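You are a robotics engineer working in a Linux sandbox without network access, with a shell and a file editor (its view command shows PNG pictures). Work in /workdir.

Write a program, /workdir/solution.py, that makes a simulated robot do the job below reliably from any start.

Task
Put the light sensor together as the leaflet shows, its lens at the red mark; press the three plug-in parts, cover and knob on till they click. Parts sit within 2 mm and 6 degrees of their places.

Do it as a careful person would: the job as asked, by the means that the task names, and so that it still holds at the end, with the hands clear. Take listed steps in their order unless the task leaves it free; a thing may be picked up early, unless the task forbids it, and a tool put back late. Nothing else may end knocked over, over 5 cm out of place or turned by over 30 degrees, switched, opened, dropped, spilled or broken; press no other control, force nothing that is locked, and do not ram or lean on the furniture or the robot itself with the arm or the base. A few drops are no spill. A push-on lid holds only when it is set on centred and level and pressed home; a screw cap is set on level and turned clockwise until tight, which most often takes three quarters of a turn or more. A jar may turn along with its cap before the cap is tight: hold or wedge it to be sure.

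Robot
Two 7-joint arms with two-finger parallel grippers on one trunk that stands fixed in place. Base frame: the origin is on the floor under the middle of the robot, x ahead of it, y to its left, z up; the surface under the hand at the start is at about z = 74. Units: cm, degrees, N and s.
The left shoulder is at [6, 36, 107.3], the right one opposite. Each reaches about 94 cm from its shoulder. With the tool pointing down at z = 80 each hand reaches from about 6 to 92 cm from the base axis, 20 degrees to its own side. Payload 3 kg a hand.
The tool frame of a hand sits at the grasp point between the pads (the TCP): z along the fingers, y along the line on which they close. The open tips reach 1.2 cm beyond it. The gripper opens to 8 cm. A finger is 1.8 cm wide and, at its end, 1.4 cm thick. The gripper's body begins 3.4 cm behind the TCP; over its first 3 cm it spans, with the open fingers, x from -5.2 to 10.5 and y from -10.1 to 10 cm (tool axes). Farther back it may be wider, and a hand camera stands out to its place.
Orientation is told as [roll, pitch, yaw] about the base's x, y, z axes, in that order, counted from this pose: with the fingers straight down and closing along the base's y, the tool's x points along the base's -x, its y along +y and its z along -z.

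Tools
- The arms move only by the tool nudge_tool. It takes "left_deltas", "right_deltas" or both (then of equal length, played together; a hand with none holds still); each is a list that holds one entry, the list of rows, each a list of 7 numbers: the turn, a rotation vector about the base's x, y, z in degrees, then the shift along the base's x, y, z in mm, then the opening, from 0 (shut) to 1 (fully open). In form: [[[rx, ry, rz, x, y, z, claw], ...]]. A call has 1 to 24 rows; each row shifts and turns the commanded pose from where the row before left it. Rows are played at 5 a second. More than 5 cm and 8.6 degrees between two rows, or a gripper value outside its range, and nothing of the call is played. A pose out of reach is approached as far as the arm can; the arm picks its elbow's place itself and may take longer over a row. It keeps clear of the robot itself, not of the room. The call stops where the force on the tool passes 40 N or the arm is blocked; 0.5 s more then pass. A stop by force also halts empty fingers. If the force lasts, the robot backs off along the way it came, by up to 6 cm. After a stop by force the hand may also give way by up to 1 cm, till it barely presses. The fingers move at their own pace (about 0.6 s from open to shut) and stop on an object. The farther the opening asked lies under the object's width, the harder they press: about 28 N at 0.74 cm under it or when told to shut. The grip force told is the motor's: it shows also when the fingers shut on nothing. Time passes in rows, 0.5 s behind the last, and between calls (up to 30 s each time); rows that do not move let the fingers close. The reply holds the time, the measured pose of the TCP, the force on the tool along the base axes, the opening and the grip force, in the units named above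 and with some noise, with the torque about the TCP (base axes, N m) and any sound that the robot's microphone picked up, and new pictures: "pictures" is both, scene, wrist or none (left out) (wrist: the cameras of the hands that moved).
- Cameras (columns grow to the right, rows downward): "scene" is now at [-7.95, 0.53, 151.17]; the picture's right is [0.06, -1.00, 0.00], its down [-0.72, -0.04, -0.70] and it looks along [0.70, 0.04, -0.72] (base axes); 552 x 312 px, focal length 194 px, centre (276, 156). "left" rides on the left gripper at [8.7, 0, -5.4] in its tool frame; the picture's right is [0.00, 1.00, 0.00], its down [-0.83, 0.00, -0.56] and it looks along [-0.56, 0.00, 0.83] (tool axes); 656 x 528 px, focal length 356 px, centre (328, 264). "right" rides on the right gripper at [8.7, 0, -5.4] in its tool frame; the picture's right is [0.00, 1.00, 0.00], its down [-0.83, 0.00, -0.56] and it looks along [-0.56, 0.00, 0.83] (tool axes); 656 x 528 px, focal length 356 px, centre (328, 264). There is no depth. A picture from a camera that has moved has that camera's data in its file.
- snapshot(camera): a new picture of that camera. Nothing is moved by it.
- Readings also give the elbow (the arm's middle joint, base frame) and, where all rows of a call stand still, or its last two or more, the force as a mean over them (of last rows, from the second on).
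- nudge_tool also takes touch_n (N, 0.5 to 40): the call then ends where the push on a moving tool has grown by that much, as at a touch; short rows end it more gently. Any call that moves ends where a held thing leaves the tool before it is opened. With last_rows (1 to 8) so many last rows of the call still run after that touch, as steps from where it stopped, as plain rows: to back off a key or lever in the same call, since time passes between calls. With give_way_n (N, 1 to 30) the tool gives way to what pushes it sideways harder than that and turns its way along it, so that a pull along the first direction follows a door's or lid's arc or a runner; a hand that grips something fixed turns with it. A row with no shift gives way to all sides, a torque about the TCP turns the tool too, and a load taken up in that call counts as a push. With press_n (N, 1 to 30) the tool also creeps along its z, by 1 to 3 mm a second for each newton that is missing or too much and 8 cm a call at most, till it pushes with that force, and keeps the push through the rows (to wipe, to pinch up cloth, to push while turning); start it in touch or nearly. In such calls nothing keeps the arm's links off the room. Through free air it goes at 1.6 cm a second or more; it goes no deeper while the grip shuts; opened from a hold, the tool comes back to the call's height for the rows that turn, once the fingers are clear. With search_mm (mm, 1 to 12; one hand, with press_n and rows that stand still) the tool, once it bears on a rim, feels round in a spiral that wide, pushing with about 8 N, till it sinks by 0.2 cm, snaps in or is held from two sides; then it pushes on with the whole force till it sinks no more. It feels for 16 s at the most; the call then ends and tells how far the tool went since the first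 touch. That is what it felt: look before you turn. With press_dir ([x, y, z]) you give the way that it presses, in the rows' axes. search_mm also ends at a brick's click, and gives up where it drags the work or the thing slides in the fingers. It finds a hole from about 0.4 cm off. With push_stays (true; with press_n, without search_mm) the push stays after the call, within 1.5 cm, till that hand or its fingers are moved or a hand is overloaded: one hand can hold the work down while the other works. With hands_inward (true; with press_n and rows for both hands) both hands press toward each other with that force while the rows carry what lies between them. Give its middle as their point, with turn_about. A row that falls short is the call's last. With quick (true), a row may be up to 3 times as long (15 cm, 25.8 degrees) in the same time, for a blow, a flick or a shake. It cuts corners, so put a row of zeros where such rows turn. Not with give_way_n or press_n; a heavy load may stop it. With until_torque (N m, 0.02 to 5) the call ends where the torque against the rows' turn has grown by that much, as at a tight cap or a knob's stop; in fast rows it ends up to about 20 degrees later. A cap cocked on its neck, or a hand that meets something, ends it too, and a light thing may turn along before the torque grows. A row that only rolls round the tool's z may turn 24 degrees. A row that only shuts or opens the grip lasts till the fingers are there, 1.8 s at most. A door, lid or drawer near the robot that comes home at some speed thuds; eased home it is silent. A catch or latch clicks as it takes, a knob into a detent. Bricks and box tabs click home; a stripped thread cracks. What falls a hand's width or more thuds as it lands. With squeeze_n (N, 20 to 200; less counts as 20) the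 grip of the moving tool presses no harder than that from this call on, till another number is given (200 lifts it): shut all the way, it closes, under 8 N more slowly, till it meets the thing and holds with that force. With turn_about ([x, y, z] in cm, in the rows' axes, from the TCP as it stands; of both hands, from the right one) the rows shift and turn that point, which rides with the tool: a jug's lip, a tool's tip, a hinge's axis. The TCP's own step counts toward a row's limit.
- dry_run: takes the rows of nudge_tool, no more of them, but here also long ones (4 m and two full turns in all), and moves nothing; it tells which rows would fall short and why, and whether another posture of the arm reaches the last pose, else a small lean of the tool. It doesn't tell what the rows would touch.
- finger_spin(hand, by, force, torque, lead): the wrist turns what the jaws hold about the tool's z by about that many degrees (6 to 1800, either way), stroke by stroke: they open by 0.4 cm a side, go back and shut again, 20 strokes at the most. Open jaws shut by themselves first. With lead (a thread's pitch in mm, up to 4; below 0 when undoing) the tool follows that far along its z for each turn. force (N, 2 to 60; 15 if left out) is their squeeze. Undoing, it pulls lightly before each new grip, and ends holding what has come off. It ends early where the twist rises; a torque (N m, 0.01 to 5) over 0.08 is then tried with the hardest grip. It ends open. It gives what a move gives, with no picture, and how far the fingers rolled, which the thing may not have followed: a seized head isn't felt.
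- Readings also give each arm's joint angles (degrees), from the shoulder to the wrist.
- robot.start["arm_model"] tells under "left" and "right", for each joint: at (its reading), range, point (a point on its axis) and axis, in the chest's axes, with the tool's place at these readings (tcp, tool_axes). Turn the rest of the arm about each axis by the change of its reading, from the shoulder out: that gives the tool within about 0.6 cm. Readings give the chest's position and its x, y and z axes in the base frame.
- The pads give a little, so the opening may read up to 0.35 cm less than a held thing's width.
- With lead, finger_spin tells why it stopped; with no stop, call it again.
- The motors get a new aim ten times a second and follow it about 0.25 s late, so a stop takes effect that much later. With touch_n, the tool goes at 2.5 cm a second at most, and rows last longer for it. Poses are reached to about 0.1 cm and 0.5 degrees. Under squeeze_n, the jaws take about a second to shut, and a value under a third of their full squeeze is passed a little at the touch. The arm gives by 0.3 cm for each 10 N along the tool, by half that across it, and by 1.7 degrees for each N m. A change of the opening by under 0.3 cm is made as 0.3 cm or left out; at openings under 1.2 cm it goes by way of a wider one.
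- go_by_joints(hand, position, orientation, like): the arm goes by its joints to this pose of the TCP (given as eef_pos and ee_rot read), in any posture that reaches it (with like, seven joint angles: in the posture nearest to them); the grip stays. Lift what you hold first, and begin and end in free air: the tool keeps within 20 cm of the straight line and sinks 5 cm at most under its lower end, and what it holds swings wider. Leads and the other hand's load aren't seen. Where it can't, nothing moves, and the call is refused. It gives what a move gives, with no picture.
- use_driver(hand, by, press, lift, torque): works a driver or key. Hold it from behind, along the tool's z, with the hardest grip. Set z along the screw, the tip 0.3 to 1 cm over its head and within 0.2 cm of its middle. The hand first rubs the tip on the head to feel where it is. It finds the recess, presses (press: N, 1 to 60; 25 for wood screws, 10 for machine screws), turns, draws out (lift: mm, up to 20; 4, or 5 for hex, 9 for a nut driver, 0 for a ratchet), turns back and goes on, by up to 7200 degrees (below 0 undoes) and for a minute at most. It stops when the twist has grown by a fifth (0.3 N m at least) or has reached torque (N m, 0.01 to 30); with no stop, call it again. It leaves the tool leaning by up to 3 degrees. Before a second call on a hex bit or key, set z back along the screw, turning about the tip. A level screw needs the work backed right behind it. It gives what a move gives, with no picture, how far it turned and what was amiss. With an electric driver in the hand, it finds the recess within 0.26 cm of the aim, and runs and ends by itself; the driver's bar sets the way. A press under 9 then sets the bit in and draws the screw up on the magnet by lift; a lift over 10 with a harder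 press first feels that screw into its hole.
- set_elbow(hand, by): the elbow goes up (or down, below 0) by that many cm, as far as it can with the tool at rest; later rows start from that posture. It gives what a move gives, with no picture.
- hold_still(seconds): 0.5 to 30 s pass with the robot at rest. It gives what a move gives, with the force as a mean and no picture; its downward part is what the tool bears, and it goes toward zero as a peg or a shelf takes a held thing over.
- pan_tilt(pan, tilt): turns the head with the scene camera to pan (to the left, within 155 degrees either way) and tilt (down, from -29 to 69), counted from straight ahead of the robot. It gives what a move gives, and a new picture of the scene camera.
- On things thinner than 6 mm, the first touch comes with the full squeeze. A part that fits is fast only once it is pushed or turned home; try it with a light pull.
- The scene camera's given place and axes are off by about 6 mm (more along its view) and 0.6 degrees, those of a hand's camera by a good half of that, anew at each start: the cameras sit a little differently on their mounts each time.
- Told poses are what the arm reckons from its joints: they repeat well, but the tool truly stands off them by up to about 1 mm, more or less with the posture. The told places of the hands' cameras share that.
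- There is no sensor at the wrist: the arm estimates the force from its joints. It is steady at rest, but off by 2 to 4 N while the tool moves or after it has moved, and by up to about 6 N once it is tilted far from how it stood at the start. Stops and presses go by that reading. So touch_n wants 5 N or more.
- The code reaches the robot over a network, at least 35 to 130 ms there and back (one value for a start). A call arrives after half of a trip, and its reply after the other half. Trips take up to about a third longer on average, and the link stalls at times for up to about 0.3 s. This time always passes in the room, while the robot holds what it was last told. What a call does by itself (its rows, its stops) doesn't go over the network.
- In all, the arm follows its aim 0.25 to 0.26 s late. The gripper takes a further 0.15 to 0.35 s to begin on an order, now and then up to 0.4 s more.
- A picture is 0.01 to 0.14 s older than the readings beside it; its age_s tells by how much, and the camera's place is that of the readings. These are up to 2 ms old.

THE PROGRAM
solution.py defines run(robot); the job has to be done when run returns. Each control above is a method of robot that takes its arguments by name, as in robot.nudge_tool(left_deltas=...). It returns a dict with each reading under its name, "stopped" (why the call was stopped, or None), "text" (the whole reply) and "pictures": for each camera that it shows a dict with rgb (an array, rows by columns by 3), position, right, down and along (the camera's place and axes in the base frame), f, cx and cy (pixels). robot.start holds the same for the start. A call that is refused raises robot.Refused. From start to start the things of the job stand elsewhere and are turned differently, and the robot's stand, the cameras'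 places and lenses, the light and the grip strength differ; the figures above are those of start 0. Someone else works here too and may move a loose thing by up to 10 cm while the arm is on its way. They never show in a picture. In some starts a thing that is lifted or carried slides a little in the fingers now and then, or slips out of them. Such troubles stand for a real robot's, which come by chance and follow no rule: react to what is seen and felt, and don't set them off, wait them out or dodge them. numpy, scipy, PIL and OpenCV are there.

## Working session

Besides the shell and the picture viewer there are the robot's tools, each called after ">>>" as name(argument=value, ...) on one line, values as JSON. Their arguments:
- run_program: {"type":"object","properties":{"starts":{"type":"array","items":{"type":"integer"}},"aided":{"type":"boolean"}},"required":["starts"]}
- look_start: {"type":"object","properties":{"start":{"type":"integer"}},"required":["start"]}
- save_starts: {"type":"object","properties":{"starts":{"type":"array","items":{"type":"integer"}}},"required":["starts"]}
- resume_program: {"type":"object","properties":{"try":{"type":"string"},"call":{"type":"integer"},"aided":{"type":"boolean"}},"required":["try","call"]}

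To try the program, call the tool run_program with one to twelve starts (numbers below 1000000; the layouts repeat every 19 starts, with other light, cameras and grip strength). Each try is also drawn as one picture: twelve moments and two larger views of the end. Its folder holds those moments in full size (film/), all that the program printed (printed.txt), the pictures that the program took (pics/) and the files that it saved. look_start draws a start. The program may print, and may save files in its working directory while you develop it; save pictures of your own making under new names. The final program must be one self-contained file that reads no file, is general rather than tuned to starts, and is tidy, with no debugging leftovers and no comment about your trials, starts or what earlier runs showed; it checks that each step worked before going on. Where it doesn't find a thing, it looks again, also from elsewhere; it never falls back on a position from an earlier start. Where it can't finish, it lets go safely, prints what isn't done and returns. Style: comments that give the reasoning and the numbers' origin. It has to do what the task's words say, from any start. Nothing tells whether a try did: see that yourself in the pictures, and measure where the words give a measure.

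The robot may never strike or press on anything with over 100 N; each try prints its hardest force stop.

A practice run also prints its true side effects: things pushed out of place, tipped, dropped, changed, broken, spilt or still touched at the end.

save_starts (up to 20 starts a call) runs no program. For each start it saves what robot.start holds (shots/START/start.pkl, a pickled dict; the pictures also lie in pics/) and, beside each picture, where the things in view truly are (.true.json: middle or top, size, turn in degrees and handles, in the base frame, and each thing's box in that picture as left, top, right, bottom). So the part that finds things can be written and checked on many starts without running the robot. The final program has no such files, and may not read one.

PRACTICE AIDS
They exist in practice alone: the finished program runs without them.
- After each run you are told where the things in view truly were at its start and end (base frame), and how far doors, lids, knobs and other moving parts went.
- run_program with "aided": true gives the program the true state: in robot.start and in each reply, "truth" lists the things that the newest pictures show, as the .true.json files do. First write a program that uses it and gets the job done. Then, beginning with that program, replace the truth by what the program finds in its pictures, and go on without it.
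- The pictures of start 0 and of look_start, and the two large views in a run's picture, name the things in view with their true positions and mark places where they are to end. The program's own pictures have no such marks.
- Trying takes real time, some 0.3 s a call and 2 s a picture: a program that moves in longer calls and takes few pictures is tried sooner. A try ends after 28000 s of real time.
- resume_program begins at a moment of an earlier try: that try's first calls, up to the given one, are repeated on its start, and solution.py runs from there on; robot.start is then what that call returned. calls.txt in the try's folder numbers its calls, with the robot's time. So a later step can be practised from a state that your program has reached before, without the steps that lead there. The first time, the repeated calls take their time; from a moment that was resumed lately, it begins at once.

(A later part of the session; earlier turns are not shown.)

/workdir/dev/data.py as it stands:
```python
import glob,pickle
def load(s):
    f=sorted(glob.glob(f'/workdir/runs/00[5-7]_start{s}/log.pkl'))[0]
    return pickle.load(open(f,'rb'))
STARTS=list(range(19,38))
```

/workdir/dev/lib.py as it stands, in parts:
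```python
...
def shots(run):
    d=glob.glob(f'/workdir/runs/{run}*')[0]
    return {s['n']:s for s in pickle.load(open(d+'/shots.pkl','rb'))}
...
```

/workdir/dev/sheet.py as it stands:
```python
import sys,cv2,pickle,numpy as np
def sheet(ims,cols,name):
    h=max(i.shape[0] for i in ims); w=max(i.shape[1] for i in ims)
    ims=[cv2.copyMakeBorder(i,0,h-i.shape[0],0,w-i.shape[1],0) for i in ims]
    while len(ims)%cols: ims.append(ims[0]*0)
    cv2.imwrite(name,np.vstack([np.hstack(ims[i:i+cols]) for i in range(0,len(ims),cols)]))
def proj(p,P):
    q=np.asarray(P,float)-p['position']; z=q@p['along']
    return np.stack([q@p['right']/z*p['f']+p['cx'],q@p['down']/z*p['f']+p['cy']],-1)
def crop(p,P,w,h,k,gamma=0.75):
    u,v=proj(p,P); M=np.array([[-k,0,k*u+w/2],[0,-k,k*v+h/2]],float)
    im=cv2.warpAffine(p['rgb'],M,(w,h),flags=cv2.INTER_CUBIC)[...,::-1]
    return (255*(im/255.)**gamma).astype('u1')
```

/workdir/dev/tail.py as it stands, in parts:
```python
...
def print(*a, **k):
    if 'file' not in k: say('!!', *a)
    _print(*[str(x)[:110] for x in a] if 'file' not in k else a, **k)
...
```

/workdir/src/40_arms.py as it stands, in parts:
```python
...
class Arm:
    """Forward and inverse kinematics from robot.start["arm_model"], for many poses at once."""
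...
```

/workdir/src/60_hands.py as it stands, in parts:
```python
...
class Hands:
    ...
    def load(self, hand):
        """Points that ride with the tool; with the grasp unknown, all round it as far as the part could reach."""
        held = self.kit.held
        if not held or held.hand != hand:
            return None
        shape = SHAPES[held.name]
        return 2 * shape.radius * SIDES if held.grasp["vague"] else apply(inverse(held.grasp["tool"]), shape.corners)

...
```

View /workdir/dev/o.png

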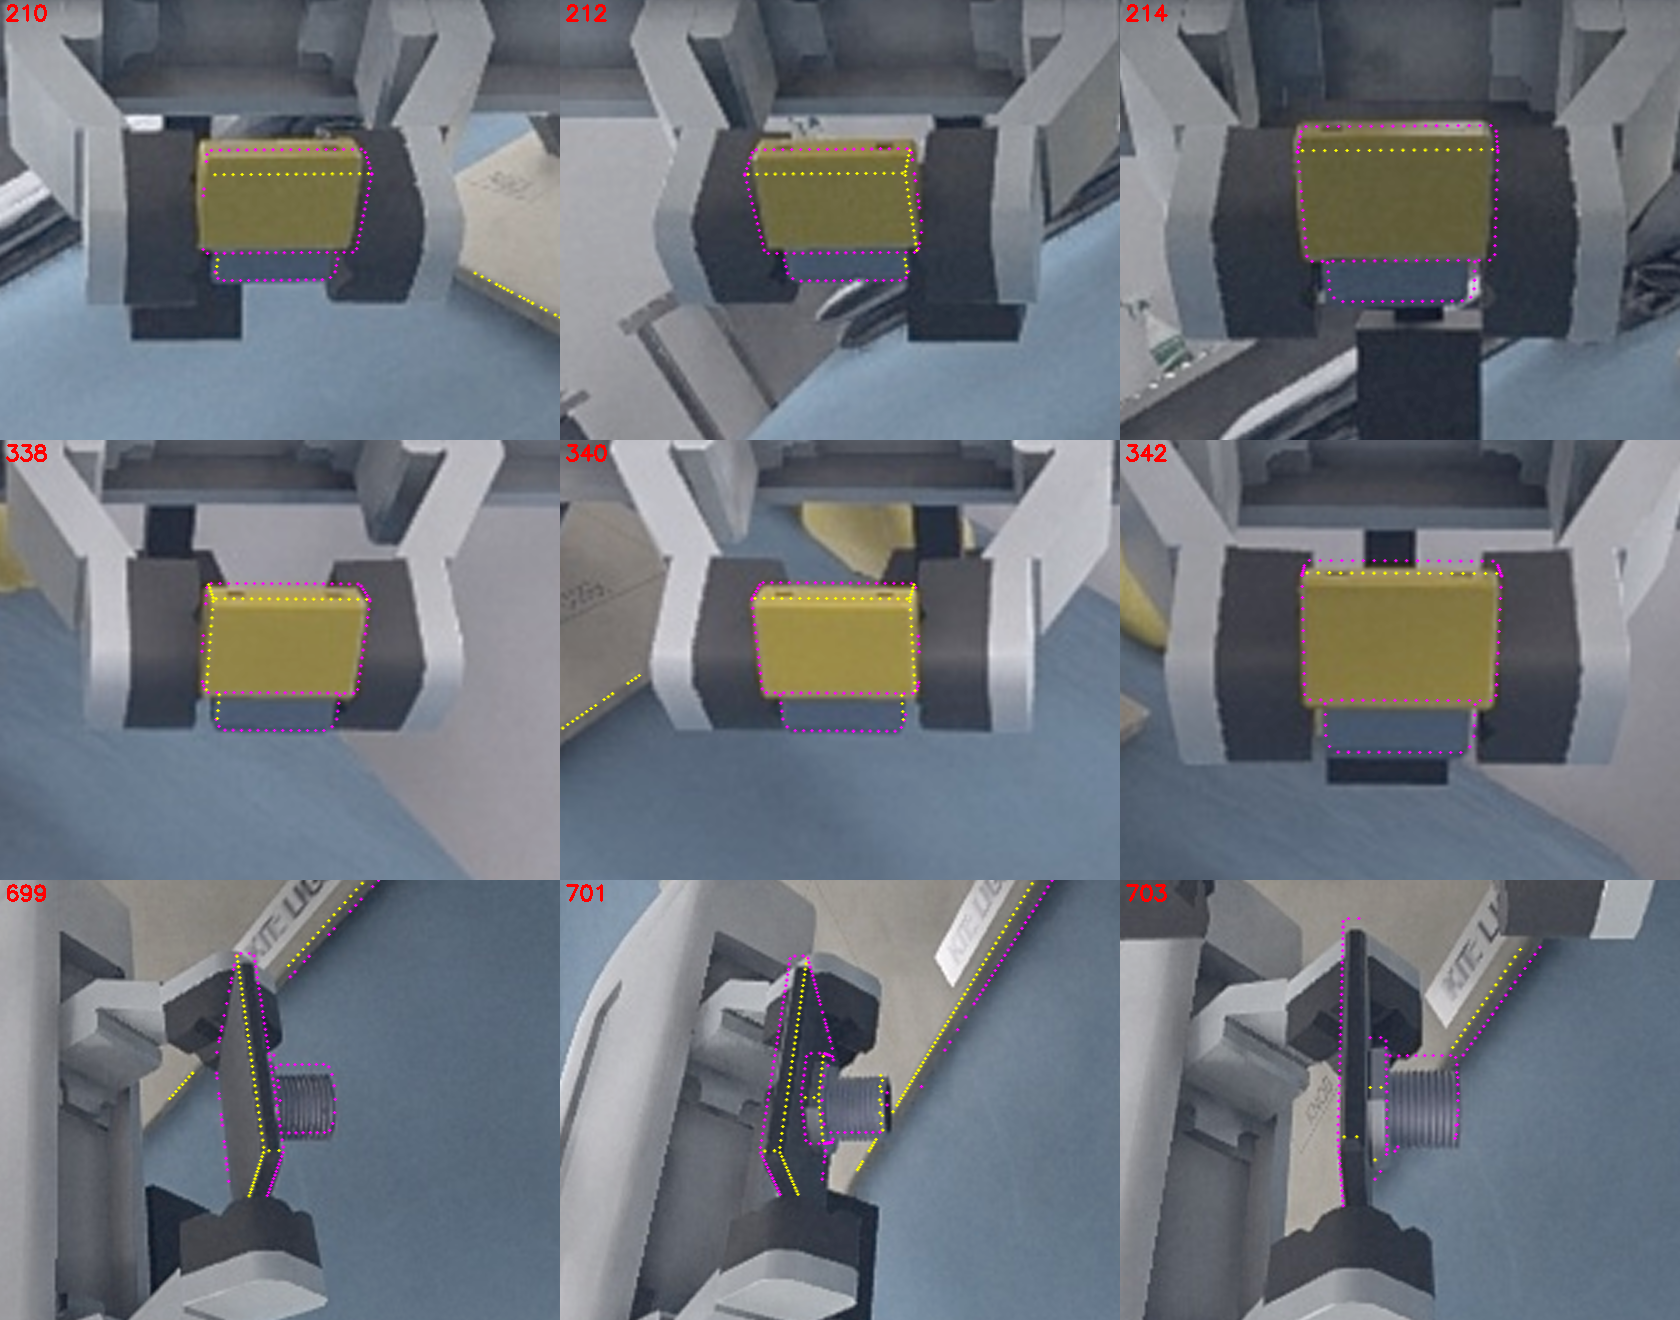

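```bash
cd /workdir; awk '$1>=715' runs/013_start19/log.txt | cut -c1-260 | head -12; sed -n '714,724p' runs/013_start19/calls.txt; awk '/INSTALL socket/{f=1} f' runs/013_start25/log.txt | cut -c1-220 | grep -B4 -A2 "fell short" | head -12
```

```text
715   hold lens panel [ 0.    0.   -0.02  0.14  0.21 -0.1 ] c0.54 3.82 err [-0.   -0.08 -0.03]
715 route lens panel 1.05 left x3.9 c0.54 g0.35 s1.36 > x3.9 c0.54 g0.35 s1.43 t0
715 INSERT
716   repose right [ -4.3    0.43 -10.82 136.12   0.12  43.46 -15.19] [-23.1    0.17  23.02  -0.22  -0.12   0.14   0.19]
719   CALL nudge_tool  ['left hand out of reach, approached as far as the arm can: row 2 (row 2: joint 5, 6 at its end (1 is at the shoulder); short by 0.5 cm and 5.0 degrees)']
719 !! lens panel: the left hand fell short of its aim
720   hold lens panel [ 0.01 -0.   -0.    0.07 -0.13 -0.14] c0.54 3.82 err [-0.01  0.05 -0.02]
720 route lens panel 1.75 left x3.9 c0.54 g0.35 s1.36 > x3.9 c0.54 g0.35 s1.43 t0
720 INSERT
721   repose right [ -4.3    0.43 -10.82 136.12   0.12  43.46 -15.19] [-23.     0.07  23.02  -0.12  -0.12   0.24   0.19]
722   CALL nudge_tool  ['left hand out of reach, approached as far as the arm can: row 4 (row 4: joint 5, 6 at its end (1 is at the shoulder); short by 2.7 cm and 1.0 degrees)']
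722 !! lens panel: the left hand fell short of its aim
714 1331.3 s go_by_joints
715 1332.3 s nudge_tool
716 1334.2 s go_by_joints
717 1334.4 s dry_run
718 1339.8 s nudge_tool
719 1340.9 s nudge_tool
720 1342.0 s nudge_tool
721 1344.2 s go_by_joints
722 1346.0 s nudge_tool
723 1347.0 s nudge_tool
724 1349.0 s go_by_joints
839   repose right [ -4.35   0.48 -10.86 136.03   0.13  43.5  -15.27] [-43.65   0.02  43.66   0.07  -0.23  -0.1    0.27]
843   onto left socket panel fit 32.9/0.73/0.69 x4.6 c0.10 g0.50 s0.00 vague
846   probe left 1.95 F6 left -0.03 drift [0.01 0.04 0.  ]  [-1.3, 3.0, -0.6]
847   grip left 0.00 -> 1.55 24.2N
848 !! socket panel: the left hand fell short of its aim
849 PUT_DOWN
850   repose right [ -4.35   0.48 -10.86 136.03   0.13  43.5  -15.27] [-43.55   0.02  43.56   0.07  -0.23  -0.1    0.27]
```

```bash
cd /workdir/dev; grep -a "CALL" ../runs/013_start*/log.txt | grep -v "snap\|held thing" | cut -c14-230 | head -14; python - <<'EOF'
from lib import *
S=shots('013_start19')
st=pickle.load(open('worlds.pkl','rb'))[19][0]; a=Arm(st,'left')
for n in S:
    if 700<n<735: r=S[n]['reading']; print(n,S[n]['hand'],r['left_joint angles'],r['left_eef_pos'],r['left_ee_rot'])
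for run in sorted(glob.glob('../runs/013*')):
    S=shots(run.split('/')[-1]); q=np.array([s['reading'][s['hand']+'_joint angles'] for s in S.values()]); print(q.min(0),q.max(0))
EOF
```

```text
tart19/log.txt:719   CALL nudge_tool  ['left hand out of reach, approached as far as the arm can: row 2 (row 2: joint 5, 6 at its end (1 is at the shoulder); short by 0.5 cm and 5.0 degrees)']
tart19/log.txt:722   CALL nudge_tool  ['left hand out of reach, approached as far as the arm can: row 4 (row 4: joint 5, 6 at its end (1 is at the shoulder); short by 2.7 cm and 1.0 degrees)']
tart19/log.txt:725   CALL nudge_tool  ['left hand out of reach, approached as far as the arm can: row 2 (row 2: joint 5, 6 at its end (1 is at the shoulder); short by 1.9 cm and 1.0 degrees)']
tart19/log.txt:728   CALL nudge_tool  ['left hand out of reach, approached as far as the arm can: row 2 (row 2: joint 5, 6 at its end (1 is at the shoulder); short by 2.8 cm and 1.0 degrees)']
tart19/log.txt:731   CALL nudge_tool  ['left hand out of reach, approached as far as the arm can: row 1 (row 1: joint 5, 6 at its end (1 is at the shoulder); short by 1.0 cm and 1.0 degrees)']
tart19/log.txt:734   CALL nudge_tool  ['left hand out of reach, approached as far as the arm can: row 1 (row 1: joint 5, 6 at its end (1 is at the shoulder); short by 1.0 cm and 1.0 degrees)']
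tart19/log.txt:737   CALL nudge_tool  ['left hand out of reach, approached as far as the arm can: row 1 (row 1: joint 5, 6 at its end (1 is at the shoulder); short by 1.0 cm and 1.0 degrees)']
tart19/log.txt:740   CALL nudge_tool  ['left hand out of reach, approached as far as the arm can: row 1 (row 1: joint 5, 6 at its end (1 is at the shoulder); short by 1.0 cm and 1.0 degrees)']
tart19/log.txt:743   CALL nudge_tool  ['left hand out of reach, approached as far as the arm can: row 1 (row 1: joint 5, 6 at its end (1 is at the shoulder); short by 1.8 cm and 0.0 degrees)']
tart19/log.txt:746   CALL nudge_tool  ['left hand out of reach, approached as far as the arm can: row 1 (row 1: joint 5, 6 at its end (1 is at the shoulder); short by 1.8 cm and 0.0 degrees)']
tart19/log.txt:749   CALL nudge_tool  ['left hand out of reach, approached as far as the arm can: row 1 (row 1: joint 5, 6 at its end (1 is at the shoulder); short by 1.9 cm and 0.0 degrees)']
tart19/log.txt:752   CALL nudge_tool  ['left hand out of reach, approached as far as the arm can: row 1 (row 1: joint 5, 6 at its end (1 is at the shoulder); short by 1.9 cm and 0.0 degrees)']
tart19/log.txt:755   CALL nudge_tool  ['left hand out of reach, approached as far as the arm can: row 1 (row 1: joint 5, 6 at its end (1 is at the shoulder); short by 1.9 cm and 0.0 degrees)']
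tart19/log.txt:758   CALL nudge_tool  ['left hand out of reach, approached as far as the arm can: row 1 (row 1: joint 5, 6 at its end (1 is at the shoulder); short by 1.9 cm and 0.0 degrees)']
702 left [26.5, 34.3, -8.8, 114.7, 73.9, 67.7, -110.3] [54.61, 5.1, 83.22] [-42.9, -43.4, -57.2]
715 left [27.4, 35.8, -7.1, 114.2, 75.8, 65.7, -110.7] [53.84, 3.06, 81.94] [-42.9, -43.4, -57.2]
720 left [25.9, 53.8, 7.7, 68.9, 163.6, -32.8, -70.7] [66.15, 3.65, 83.58] [-25.7, 0.7, 68.2]
723 left [26.7, 40.4, 8.6, 81.9, 162.6, -32.8, -67.0] [62.45, 3.71, 90.61] [-26.4, 0.9, 68.2]
726 left [27.3, 34.6, 8.9, 87.0, 162.0, -32.8, -65.2] [60.67, 3.78, 93.7] [-27.3, 0.8, 68.2]
729 left [27.3, 30.6, 9.5, 90.4, 161.9, -33.0, -64.3] [59.35, 3.86, 95.89] [-27.9, 1.0, 68.2]
732 left [27.2, 27.6, 9.9, 92.9, 162.0, -32.8, -63.7] [58.39, 4.04, 97.38] [-28.6, 1.3, 68.2]
[ -40.5   -4.2  -39.5   51.9  -65.6  -33.2 -172.2] [ 55.3  77.7  65.  131.9 164.5  80.9 112.2]
[ -72.4    9.8  -50.6   57.1  -65.8    6.7 -196.5] [ 69.   87.2  69.8 145.2  76.7  97.  111.3]
[-111.7   -2.4  -57.    48.9  -72.2   12.1 -197. ] [ 67.2  89.5 121.3 157.5  92.8  92.3 110.9]
[ -75.2   11.8  -47.    51.6  -85.2    7.3 -188.9] [ 60.7  74.5  67.8 145.8  81.3  96.4 110.3]
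[ -68.3   17.4  -53.2   47.   -66.    10.8 -184.7] [ 66.9  72.8  63.6 134.4  62.5  96.  110.1]
[ -42.6   27.   -55.4   45.5  -72.6    8.  -184.7] [ 68.   81.   67.  125.1  92.   84.3 111.6]
```

```bash
cd /workdir; tail -qn1 runs/013*/log.txt; ls -l --time-style=+%T runs/013*/log.txt runs/013*/film.png | awk '{print $6,$7}' | tr '\n' ' '; echo; for s in 19 25; do grep -v "probe\|grip\|hold\|repose\|onto\|route" runs/013_start$s/log.txt | cut -c1-150 | awk '/INSTALL lens/{f=1} f||NR<17' | head -$((s==19?17:42)); done
```

```text
802 END pics 147 cpu 218
1560 END pics 256 cpu 459
1808 END pics 272 cpu 561
1703 END pics 253 cpu 519
1774 END pics 250 cpu 685
1200 END pics 208 cpu 347
00:00:00 runs/013_start19/film.png 10:25:57 runs/013_start19/log.txt 00:00:00 runs/013_start22/film.png 11:01:38 runs/013_start22/log.txt 00:00:00 runs/013_start24/film.png 11:18:21 runs/013_start24/log.txt 00:00:00 runs/013_start25/film.png 11:12:31 runs/013_start25/log.txt 00:00:00 runs/013_start31/film.png 11:20:56 runs/013_start31/log.txt 00:00:00 runs/013_start32/film.png 10:42:23 runs/013_start32/log.txt 
  0 INSTALL board
  0 SURVEY
 30 cal [69.01 -0.95 74.76  0.07 -0.08 -0.02] [ 0.01 -0.    0.    0.04 -0.09  0.02] [84.86 -1.43 74.11  0.61  0.02  4.02]
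 30 find board [73.53 11.56 77.69] t0 (err [ 0.03  0.06 -0.01] t0) 0.64/0.53/1.00 0.46/0.38/0.58
 30 find cover [ 64.51 -15.98  76.08] t0 (err [ 0.01  0.02 -0.02] t0) 0.50/0.68/1.00 0.33/0.33/0.44
 30 find lens panel [79.03 -3.17 75.28] t90 (err [0.03 0.03 0.08] t90) 0.68/0.68/1.00 0.65/0.60/0.88
 30 find relay [76.17  3.76 75.5 ] t90 (err [0.07 0.06 0.  ] t90) 0.74/0.66/1.00 0.42/0.50/0.48
 30 find plug [ 73.9  -14.54  75.29] t90 (err [-0.   -0.04 -0.01] t90) 0.72/0.66/1.00 0.44/0.47/0.50
 30 find fuse [79.09 -8.66 75.01] t89 (err [-0.01  0.04 -0.09] t90) 0.66/0.69/1.00 0.55/0.49/0.53
 30 find socket panel [69.74 17.8  75.74] t139 (err [ 0.14 -0.    0.04] t41) 0.71/0.70/1.00 0.65/0.72/0.97
 30 find knob [ 80.91 -13.56  74.57] t2 (err [ 0.01  0.04 -0.03] t0) 0.52/0.64/1.00 -0.47/0.52/-0.77
 43 refit board True [73.53 11.55 77.7 ] t0 (err [ 0.03  0.05 -0.  ] t0) 0.67/0.49/1.00 0.49/0.36/0.61 
 43 PICK board left
 56 INSERT
 88 refit board False [69.01 -0.96 77.66] t0 (err [ 0.01 -0.06 -0.04] t0) 0.60/0.42/1.00 0.39/0.28/0.53 [0. 0. 0.]
 88 find board None 0.60/0.42/1.00 0.39/0.28/0.53
641 INSTALL lens panel
  0 INSTALL board
  0 SURVEY
 30 cal [63.95 -1.01 74.75 -0.05  0.   -0.04] [ 0.01 -0.01  0.    0.03 -0.06  0.01] [79.97  1.55 74.05  0.09  0.    0.94]
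 30 find board [62.87 11.7  76.84] t0 (err [-0.03 -0.   -0.06] t0) 0.63/0.73/1.00 0.42/0.56/0.54
 30 find cover [ 61.35 -14.33  76.1 ] t0 (err [-0.05 -0.03 -0.  ] t0) 0.59/0.82/1.00 0.48/0.44/0.54
 30 find lens panel [73.89 16.09 75.25] t90 (err [-0.01 -0.01  0.05] t90) 0.64/0.80/1.00 0.66/0.74/1.00
 30 find relay [ 73.24 -17.01  75.49] t90 (err [-0.06 -0.11 -0.01] t90) 0.81/0.80/1.00 0.47/0.42/0.35
 30 find plug [71.52 -7.23 75.28] t90 (err [ 0.02 -0.03 -0.02] t90) 0.70/0.79/1.00 0.42/0.60/0.49
 30 find fuse [ 76.31 -21.23  74.2 ] t89 (err [ 0.01 -0.13 -0.1 ] t90) 0.64/0.72/1.00 0.28/0.73/0.38
 30 find socket panel [73.14  1.23 75.67] t139 (err [ 0.04 -0.07 -0.03] t41) 0.81/0.76/1.00 0.80/0.79/0.97
 30 find knob [76.47 10.81 74.69] t90 (err [-0.03 -0.09 -0.11] t90) 0.61/0.76/1.00 0.55/0.44/0.65
 44 refit board True [62.86 11.7  76.86] t0 (err [-0.04 -0.   -0.04] t0) 0.68/0.69/1.00 0.45/0.48/0.53 
 44 PICK board right
 63 INSERT
 95 refit board True [64.   -0.98 77.64] t0 (err [-0.1  -0.08 -0.06] t0) 0.65/0.66/1.00 0.37/0.37/0.39 [0.05 0.   0.26]
 95 INSTALL relay
408 INSTALL lens panel
421 refit lens panel True [73.89 16.09 75.26] t90 (err [-0.01 -0.01  0.06] t90) 0.77/0.77/1.00 0.73/0.64/0.81 
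421 PICK lens panel left
438 HAND_OVER
454 !! lens panel: the right hand doesn't see the lens panel
455 HAND_OVER
470 !! lens panel: the right hand doesn't see the lens panel
471 PUT_DOWN
491 refit lens panel True [46.86  0.58 74.48] t90 (err [-0.14 -0.02  0.08] t90) 0.75/0.62/1.00 0.71/0.51/0.80 
491 PICK lens panel right
504 HAND_OVER
531 INSERT
565 refit lens panel False [63.96  4.36 76.73] t0 (err [-0.04 -0.04 -0.07] t0) 0.14/0.54/1.00 0.13/0.41/0.76 [ 0. -0.  0.]
565 find lens panel None 0.15/0.53/1.00 0.14/0.40/0.79
565 !! lens panel: the lens panel isn't where it was thought to be
565 HUNT lens panel
565 SURVEY
593 cal [63.97 -1.01 74.74 -0.04  0.01 -0.02] [ 0.04  0.01 -0.    0.01 -0.08  0.24] [79.98  1.51 74.05  0.09  0.    0.95]
593 find lens panel None 
593 find lens panel None 
602 find lens panel None 
612 find lens panel [62.47  8.37 75.35] t85 (err [-1.53  3.97 -1.45] t0) 0.49/0.49/1.00 0.57/0.35/0.79
628 refit lens panel False [62.47  8.37 75.35] t85 (err [-1.53  3.97 -1.45] t0) -0.09/0.17/1.00 -0.11/0.18/1.06 
628 find lens panel None 
628 !! lens panel: the lens panel isn't where it was thought to be
628 HUNT lens panel
```

```bash
cd /workdir; ls; ls dev src runs; wc -l src/*.py; cat src/00_head.py src/10_geometry.py src/20_shapes.py
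```

```text
dev
pics
runs
shots
solution.py
src
start0
tab.py
v
dev:
a1.py
a2.py
a3.py
a4.py
a5.py
all8.sh
ba.py
base.py
cal.pkl
colours.pkl
data.py
dbg.py
e1.py
e2.py
e3.py
e4.py
e5.py
e6.py
fit0.py
found19.pkl
found20.pkl
found21.pkl
found22.pkl
found23.pkl
found24.pkl
found25.pkl
found26.pkl
found27.pkl
found28.pkl
found29.pkl
found30.pkl
found31.pkl
found32.pkl
found33.pkl
found34.pkl
found35.pkl
found36.pkl
found37.pkl
h1.py
kin0.py
ks.py
lib.py
m1.py
m2.py
m3.py
m4.py
m5.py
m6.py
m7.py
mk.sh
o.png
ortho.py
p1.py
par.sh
pm.py
rel19.pkl
rel20.pkl
rel21.pkl
rel22.pkl
rel23.pkl
rel24.pkl
rel25.pkl
rel26.pkl
rel27.pkl
rel28.pkl
rel29.pkl
rel30.pkl
rel31.pkl
rel32.pkl
rel33.pkl
rel34.pkl
rel35.pkl
rel36.pkl
rel37.pkl
s1.py
sheet.py
show.py
sub.py
t1.py
t10.py
t11.py
t2.py
t3.py
t4.py
t5.py
t6.py
t7.py
t8.py
t9.py
tail.py
top.py
tt.py
up.py
v.py
worlds.pkl
zoom.py

runs:
002_start0
003_start0
004_start0
005_start20
005_start22
006_start19
006_start21
006_start23
006_start24
006_start25
006_start26
006_start27
006_start28
006_start29
007_start30
007_start31
007_start32
007_start33
007_start34
007_start35
007_start36
007_start37
008_start0
009_start1
010_start1
011_start1
012_start19
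012_start20
012_start26
012_start28
012_start32
012_start37
013_start19
013_start22
013_start24
013_start25
013_start31
013_start32

src:
00_head.py
10_geometry.py
20_shapes.py
25_hand.py
28_colour.py
30_view.py
32_find.py
40_arms.py
42_relief.py
44_grasps.py
46_plan.py
50_rig.py
55_kit.py
60_hands.py
70_work.py
    14 src/00_head.py
   193 src/10_geometry.py
   100 src/20_shapes.py
    34 src/25_hand.py
    67 src/28_colour.py
   275 src/30_view.py
   201 src/32_find.py
   101 src/40_arms.py
    76 src/42_relief.py
   116 src/44_grasps.py
   215 src/46_plan.py
   115 src/50_rig.py
   169 src/55_kit.py
   174 src/60_hands.py
   398 src/70_work.py
  2248 total
import contextlib
import functools
import itertools
from collections import Counter
from typing import NamedTuple

import cv2
import numpy as np
from scipy.ndimage import gaussian_filter
from scipy.spatial import ConvexHull
from scipy.spatial.transform import Rotation

HANDS = ("left", "right")
X, Y, Z = np.eye(3)


# --------------------------------------------------------------------------
# Poses (4 x 4 matrices, cm) and shapes (sets of convex solids)
# --------------------------------------------------------------------------

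def pose(place=(0, 0, 0), axes=None):
    matrix = np.eye(4)
    matrix[:3, 3] = place
    if axes is not None:
        matrix[:3, :3] = axes
    return matrix


def turn(axis, degrees):
    return Rotation.from_rotvec(np.asarray(axis, float) * degrees, degrees=True).as_matrix()


def unit(vector):
    return vector / (np.linalg.norm(vector, axis=-1, keepdims=True) + 1e-12)


def inverse(matrix):
    return pose(-matrix[:3, :3].T @ matrix[:3, 3], matrix[:3, :3].T)


def apply(matrix, points):
    return np.asarray(points, float) @ matrix[:3, :3].T + matrix[:3, 3]


def shifted(matrix, shift):
    """The pose moved along the axes that it is given in."""
    return pose(shift) @ matrix


def turned_about(matrix, point, axes):
    return pose(point - axes @ point, axes) @ matrix


def from_twist(twist):
    """A small motion (shift, then rotation vector in radians) as a pose."""
    return pose(twist[:3], Rotation.from_rotvec(twist[3:]).as_matrix())


def to_twist(matrix):
    return np.r_[matrix[:3, 3], Rotation.from_matrix(matrix[:3, :3]).as_rotvec()]


def adjoint(matrix):
    """Turns a twist given in the pose's own axes into the same twist in the outer axes."""
    axes = matrix[:3, :3]
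    return np.block([[axes, np.cross(matrix[:3, 3], axes.T).T], [np.zeros((3, 3)), axes]])


def angle_between(a, b):
    """Degrees between the orientations of two poses."""
    return np.degrees(np.arccos(np.clip((np.trace(a[:3, :3].T @ b[:3, :3]) - 1) / 2, -1, 1)))


def tool_axes(along, closing):
    """The tool's axes from the way its fingers point and the line they close on."""
    along = unit(np.asarray(along, float))
    closing = unit(closing - along * (closing @ along))
    return np.column_stack([np.cross(closing, along), closing, along])


def spread_directions(count):
    """Unit vectors spread evenly over the sphere (a Fibonacci lattice)."""
    z = 1 - (2 * np.arange(count) + 1) / count
    around = np.arange(count) * np.pi * (3 - np.sqrt(5))
    return np.column_stack([np.sqrt(1 - z * z) * np.cos(around), np.sqrt(1 - z * z) * np.sin(around), z])


class Solid:
    """A convex piece of one stuff; `rounding` is the radius of its edges."""

    def __init__(self, corners, stuff, rounding=0.0):
        self.corners, self.stuff, self.rounding = np.array(corners, float), stuff, rounding
        hull = ConvexHull(self.corners)
        _, first, face = np.unique(hull.equations.round(4) + 0.0, axis=0, return_index=True, return_inverse=True)
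        face = face.ravel()
        self.planes = hull.equations[first]
        self.triangles = [(self.corners[t], self.planes[f, :3]) for t, f in zip(hull.simplices, face)]
        self.faces = []
        for f, plane in enumerate(self.planes):
            rim = self.corners[np.unique(hull.simplices[face == f])]
            spokes = rim - rim.mean(0)
            self.faces.append(rim[np.argsort(np.arctan2(np.cross(spokes[0], spokes) @ plane[:3], spokes @ spokes[0]))])
        self.edges = [(*np.delete(hull.simplices[i], k), face[i], face[j])
                      for i, row in enumerate(hull.neighbors) for k, j in enumerate(row)
                      if i < j and face[i] != face[j]]


def box(x, y, z, stuff, rounding=0.0):
    """Each extent is a pair (from, to), or one number for +- that much."""
    spans = [(-s, s) if np.isscalar(s) else s for s in (x, y, z)]
    return Solid(list(itertools.product(*spans)), stuff, rounding)


def stack(levels, stuff):
    """A centred prism along z through the levels (half x, half y, z)."""
    return Solid([(i * x, j * y, z) for x, y, z in levels for i in (-1, 1) for j in (-1, 1)], stuff)


def rod(axis, foot, levels, stuff, sides=20, twist=0):
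    """A round piece through the levels (radius, distance from `foot` along `axis`)."""
    across = unit(np.cross(axis, X if abs(axis[0]) < 0.5 else Y))
    ring = np.array([turn(axis, twist + 360 * k / sides) @ across for k in range(sides)])
    return Solid(np.vstack([np.array(foot) + radius * ring + h * axis for radius, h in levels]), stuff)


def frame(x, y, half_x, half_y, wall, z, stuff):
    """Four walls round a rectangular opening with its middle at (x, y)."""
    return ([box((x - half_x - wall, x + half_x + wall), (y + s * half_y, y + s * (half_y + wall)), z, stuff)
             for s in (-1, 1)]
            + [box((x + s * half_x, x + s * (half_x + wall)), (y - half_y, y + half_y), z, stuff) for s in (-1, 1)])


class Shape:
    """Convex solids, with points along their edges for fitting them to pictures."""

    def __init__(self, solids, spacing=0.15):
        self.solids, self.spacing = solids, spacing
        self.planes = np.vstack([s.planes for s in solids]).astype(np.float32)
        self.first_plane = np.cumsum([0] + [len(s.planes) for s in solids[:-1]])
        self.corners = np.vstack([s.corners for s in solids])
        self.low, self.high = self.corners.min(0), self.corners.max(0)
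        self.middle = (self.low + self.high) / 2
        self.radius = np.linalg.norm(self.corners - self.middle, axis=1).max()
        self.stuffs = sorted({s.stuff for s in solids})
        self._sample_edges(spacing)

    def _sample_edges(self, spacing):
        rows, offset = [], 0
        for solid in self.solids:
            for a, b, i, j in solid.edges:
                length = np.linalg.norm(solid.corners[b] - solid.corners[a])
                count = max(1, int(length / spacing))
                rows += [(a + offset, b + offset, (k + 0.5) / count, solid.rounding,
                          self.stuffs.index(solid.stuff), *solid.planes[i, :3], *solid.planes[j, :3])
                         for k in range(count)]
            offset += len(solid.corners)
        rows = np.array(rows)
        a, b = self.corners[rows[:, 0].astype(int)], self.corners[rows[:, 1].astype(int)]
        points, one, two = a + rows[:, 2:3] * (b - a), rows[:, 5:8], rows[:, 8:11]
        # An edge doesn't show where a neighbouring solid carries one of its faces straight on.
        lean = (one * two).sum(1, keepdims=True)
        past_one, past_two = unit(two - lean * one), unit(one - lean * two)
        keep, sharp = self.distance(points) > -0.004, lean[:, 0] < 0.85
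        for normal, past in ((one, past_one), (two, past_two)):
            keep &= ~(sharp & (self.distance(points + 0.03 * past - 0.01 * normal) < 0)
                      & (self.distance(points + 0.03 * past + 0.01 * normal) > 0))
        self.edge_rows = rows[keep]
        self.edge_points, self.edge_ways = points[keep], unit(b - a)[keep]
        self.edge_normals = one[keep], two[keep]
        self.edge_rounding, self.edge_stuff = rows[keep, 3:4], rows[keep, 4].astype(int)
        self.edge_sharp = sharp[keep]

    def distance(self, points):
        """How far points lie outside (below 0: inside); too small, never too large, near corners."""
        depth = points.astype(np.float32) @ self.planes[:, :3].T + self.planes[:, 3]
        return np.maximum.reduceat(depth, self.first_plane, axis=1).min(1)

    def hides(self, points, eye, shrink=0.012):
        """Whether the line from each point to the eye passes through the shape."""
        hidden = np.zeros(len(points), bool)
        ray = eye - points
        along = np.clip(((self.middle - points) * ray).sum(1) / (ray * ray).sum(1), 0, 1)
        near = np.linalg.norm(points + along[:, None] * ray - self.middle, axis=1) < self.radius
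        if near.any():
            start = points[near].astype(np.float32) @ self.planes[:, :3].T + (self.planes[:, 3] + shrink)
            slope = ray[near].astype(np.float32) @ self.planes[:, :3].T + np.float32(1e-9)
            cut = -start / slope
            enter = np.maximum.reduceat(np.where(slope < 0, cut, 0), self.first_plane, axis=1)
            leave = np.minimum.reduceat(np.where(slope > 0, cut, 1), self.first_plane, axis=1)
            hidden[near] = (np.maximum(enter, 0) < np.minimum(leave, 1)).any(1)
        return hidden

    def surface(self, spacing):
        """Points over the outer surface: places, normals, areas and the index of their stuff."""
        rows = []
        for solid in self.solids:
            for (a, b, c), normal in solid.triangles:
                area = np.linalg.norm(np.cross(b - a, c - a)) / 2
                count = max(1, int(round(area / spacing ** 2)))
                # The plastic-number lattice, folded into the triangle, covers it evenly.
                u = (1 / 3 + np.arange(count)[:, None] * np.array([0.754878, 0.569840])) % 1
                u = np.where(u.sum(1, keepdims=True) > 1, 1 - u, u)
                rows += [(*p, *normal, area / count, self.stuffs.index(solid.stuff))
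                         for p in a + u[:, :1] * (b - a) + u[:, 1:] * (c - a)]
        rows = np.array(rows)
        rows = rows[self.distance(rows[:, :3] + 0.003 * rows[:, 3:6]) > 0]
        return rows[:, :3], rows[:, 3:6], rows[:, 6], rows[:, 7].astype(int)


# --------------------------------------------------------------------------
# The kit. Sizes are in cm, measured by fitting these solids to close-up
# pictures from several sides. Every thing has the axes that it has in the
# finished sensor: x across, y along it toward the red mark, z up from its
# underside. So each seat is a plain shift from the base.
# --------------------------------------------------------------------------

TABLE_HEIGHT = 74.0  # as the task gives it; pictures then put it right
TRAY_HALF, TRAY_THICKNESS, LEAFLET_HALF = (11.0, 25.0), 0.8, 21.0
PINS = ((-1.625, 3.7), (1.625, -2.2))
SOCKETS = {"relay": (2.48, 0.54, 0.79), "fuse": (-1.55, 0.79, 0.19), "plug": (-3.3, 0.84, 0.39)}  # y, half sizes
SIGNS = (-1, 1)
SLAB = stack([(11.01, 25.03, -TRAY_THICKNESS), (11.01, 25.03, -0.11), (10.75, 24.77, 0)], "tray")


def tray_solids():
    """The kit board with the nest of the base and the holders that the parts came in."""
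    solids = [SLAB] + frame(0, 0, 2.68, 5.575, 0.775, (0, 0.75), "grey")
    for y, (_, half_x, half_y) in zip((-10.5, -15.8, -21.1), SOCKETS.values()):
        solids += frame(4.5, y, half_x + 0.03, half_y + 0.03, 0.275, (0, 0.46), "grey")
    for x, side in itertools.product((-4.0, 4.5), SIGNS):
        solids += [box((x + side * inner, x + side * 2.29), y, (0, 1.395), "grey")
                   for inner, y in ((1.42, (19.84, 20.28)), (2.01, (20.28, 20.72)), (1.42, (20.72, 21.16)))]
    return solids + [box((2.73, 6.28), (y - 0.27, y + 0.27), (0, 0.75), "grey") for y in (9.78, 15.24)]


def base_solids():
    """Floor, red mark, low walls, ledges for the board, slotted posts and two pins."""
    solids = [box(2.6, 5.5, (0, 0.25), "grey"), box(1.1, (3.0, 4.4), (0.25, 0.265), "red")]
    for s in SIGNS:
        solids += [box((s * 2.31, s * 2.6), 5.5, (0.25, 1.35), "grey"),
                   box((s * 1.86, s * 2.31), 4.0, (0.25, 0.79), "grey")]
        solids += [box((s * inner, s * 2.245), (t * y0, t * y1), (0.25, 3.77), "grey") for t in SIGNS
                   for inner, y0, y1 in ((1.615, 4.515, 4.81), (2.0, 4.81, 5.2), (1.615, 5.2, 5.5))]
    return solids + [rod(Z, (x, y, 0), [(0.2, 0.25), (0.2, 1.2), (0.12, 1.45)], "grey", 12) for x, y in PINS]


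def board_solids():
    """The circuit board: trimmer with its shaft, three sockets, two holes for the pins."""
    solids = [box(2.2, 4.3, (0, 0.16), "board"), box(0.7, 0.7, (0.16, 2.36), "blue", 0.06),
              rod(Z, (0, 0, 0), [(0.3, 2.36), (0.3, 4.05), (0.2, 4.2)], "metal", 16)]
    for y, half_x, half_y in SOCKETS.values():
        solids += frame(0, y, half_x, half_y, 0.18, (0.16, 0.76), "dark")
    return solids + [rod(Z, (x, y, 0), [(0.25, 0.1), (0.25, 0.175)], "hole", 12) for x, y in PINS]


def plug_in_solids(name, half_x, half_y, top, stuff, foot_stuff):
    """A rounded body on a chamfered foot, 0.04 smaller all round than its socket."""
    x, y = SOCKETS[name][1] - 0.04, SOCKETS[name][2] - 0.04
    return [box(half_x, half_y, (0.6, top), stuff, 0.07),
            stack([(x - 0.07, y - 0.07, 0), (x, y, 0.15), (x, y, 0.6)], foot_stuff)]


def panel_plate(stuff):
    return stack([(1.86, 0.07, 0), (1.94, 0.148, 0.15), (1.94, 0.148, 3.46)], stuff)


def cover_solids():
    """Lid with the hole for the shaft, and two walls, each with a label."""
    return ([box(2.6, 5.5, (2.42, 2.67), "blue"), rod(Z, (0, 0, 0), [(0.4, 2.6), (0.4, 2.685)], "hole")]
            + [box((s * 2.6, s * 2.615), 1.82, (0.53, 1.96), "white") for s in SIGNS]
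            + [box((s * 2.31, s * 2.6), 5.5, (0, 2.42), "blue") for s in SIGNS])


BOSS = (0, 0, 1.79)  # where the lens and the connector stand on their plates: a little above the middle
SHAPES = {
    "tray": Shape(tray_solids(), 0.25),
    "base": Shape(base_solids(), 0.2),
    "board": Shape(board_solids()),
    "relay": Shape(plug_in_solids("relay", 0.74, 0.995, 2.3, "orange", "dark"), 0.1),
    "fuse": Shape(plug_in_solids("fuse", 0.95, 0.25, 1.9, "yellow", "metal"), 0.1),
    "plug": Shape(plug_in_solids("plug", 1.01, 0.55, 2.1, "green", "dark")
                  + [rod(Z, (x, 0, 0), [(0.17, 2.05), (0.17, 2.11)], "metal", 8) for x in (-0.75, -0.25, 0.25, 0.75)], 0.1),
    "lens panel": Shape([panel_plate("red"), rod(Y, BOSS, [(1.11, 0.148), (1.11, 0.69), (1.05, 0.745)], "dark", 24),
                         rod(Y, BOSS, [(0.96, 0.745), (0.7, 0.84), (0.35, 0.9)], "red")], 0.12),
    "socket panel": Shape([panel_plate("slate"), rod(-Y, BOSS, [(0.913, 0.148), (0.913, 0.445)], "metal", 6, 30),
                           rod(-Y, BOSS, [(0.61, 0.445), (0.61, 1.445)], "metal", 16),
                           rod(-Y, BOSS, [(0.455, 1.35), (0.455, 1.455)], "hole", 12)], 0.12),
    "cover": Shape(cover_solids(), 0.25),
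    "knob": Shape([rod(Z, (0, 0, 0), [(0.81, 0), (0.81, 1.2), (0.74, 1.3)], "dark"),
                   rod(Z, (0, 0, 0), [(0.56, 1.3), (0.56, 1.315)], "white")], 0.1),
}
# The leaflet's card leans back from its foot. Only that foot is measured, so the card is taken wider than it is.
LEAFLET = Shape([Solid([(x, s * (LEAFLET_HALF + 4), z) for s in SIGNS
                        for x, z in ((-0.3, 0), (13.7, 26.5), (19.3, 26.5), (19.3, 0))], "print")], 5)
LEAFLET_FOOT = Shape([Solid([(x, s * 17, z) for s in SIGNS for x, z in ((0, 0), (0.02, 0.05), (0.1, 0))], "print")], 0.5)
# Other things lie on the table well to the sides of the kit board; the hands stay above this guess at them.
BYSTANDERS = Shape([box(40, (s * 35, s * 70), (-1, 9), "print") for s in SIGNS], 20)
# The table stands in a corner: the walls are this far ahead of the kit board's middle and to its right.
WALL_AHEAD, WALL_RIGHT = 40, 72
# A loose part may have been moved unseen, so what travels also stays above the height that those have.
STRAYS = Shape([box(25, 35, (0, 2.2), "print")], 20)
# The leaflet's order, and where each part goes in the base's axes.
SEATS = {"board": (0, 0, 0.79), **{name: (0, y, 0.96) for name, (y, _, _) in SOCKETS.items()},
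         "lens panel": (0, 5.005, 0.25), "socket panel": (0, -5.005, 0.25), "cover": (0, 0, 1.35), "knob": (0, 0, 4.1)}
# The turns that leave a part looking and fitting the same.
TWIN_STEPS = {"relay": 180, "fuse": 180, "plug": 180, "cover": 180, "knob": 15}
TWINS = {name: [turn(Z, yaw) for yaw in range(0, 360, TWIN_STEPS.get(name, 360))] for name in SHAPES}
```

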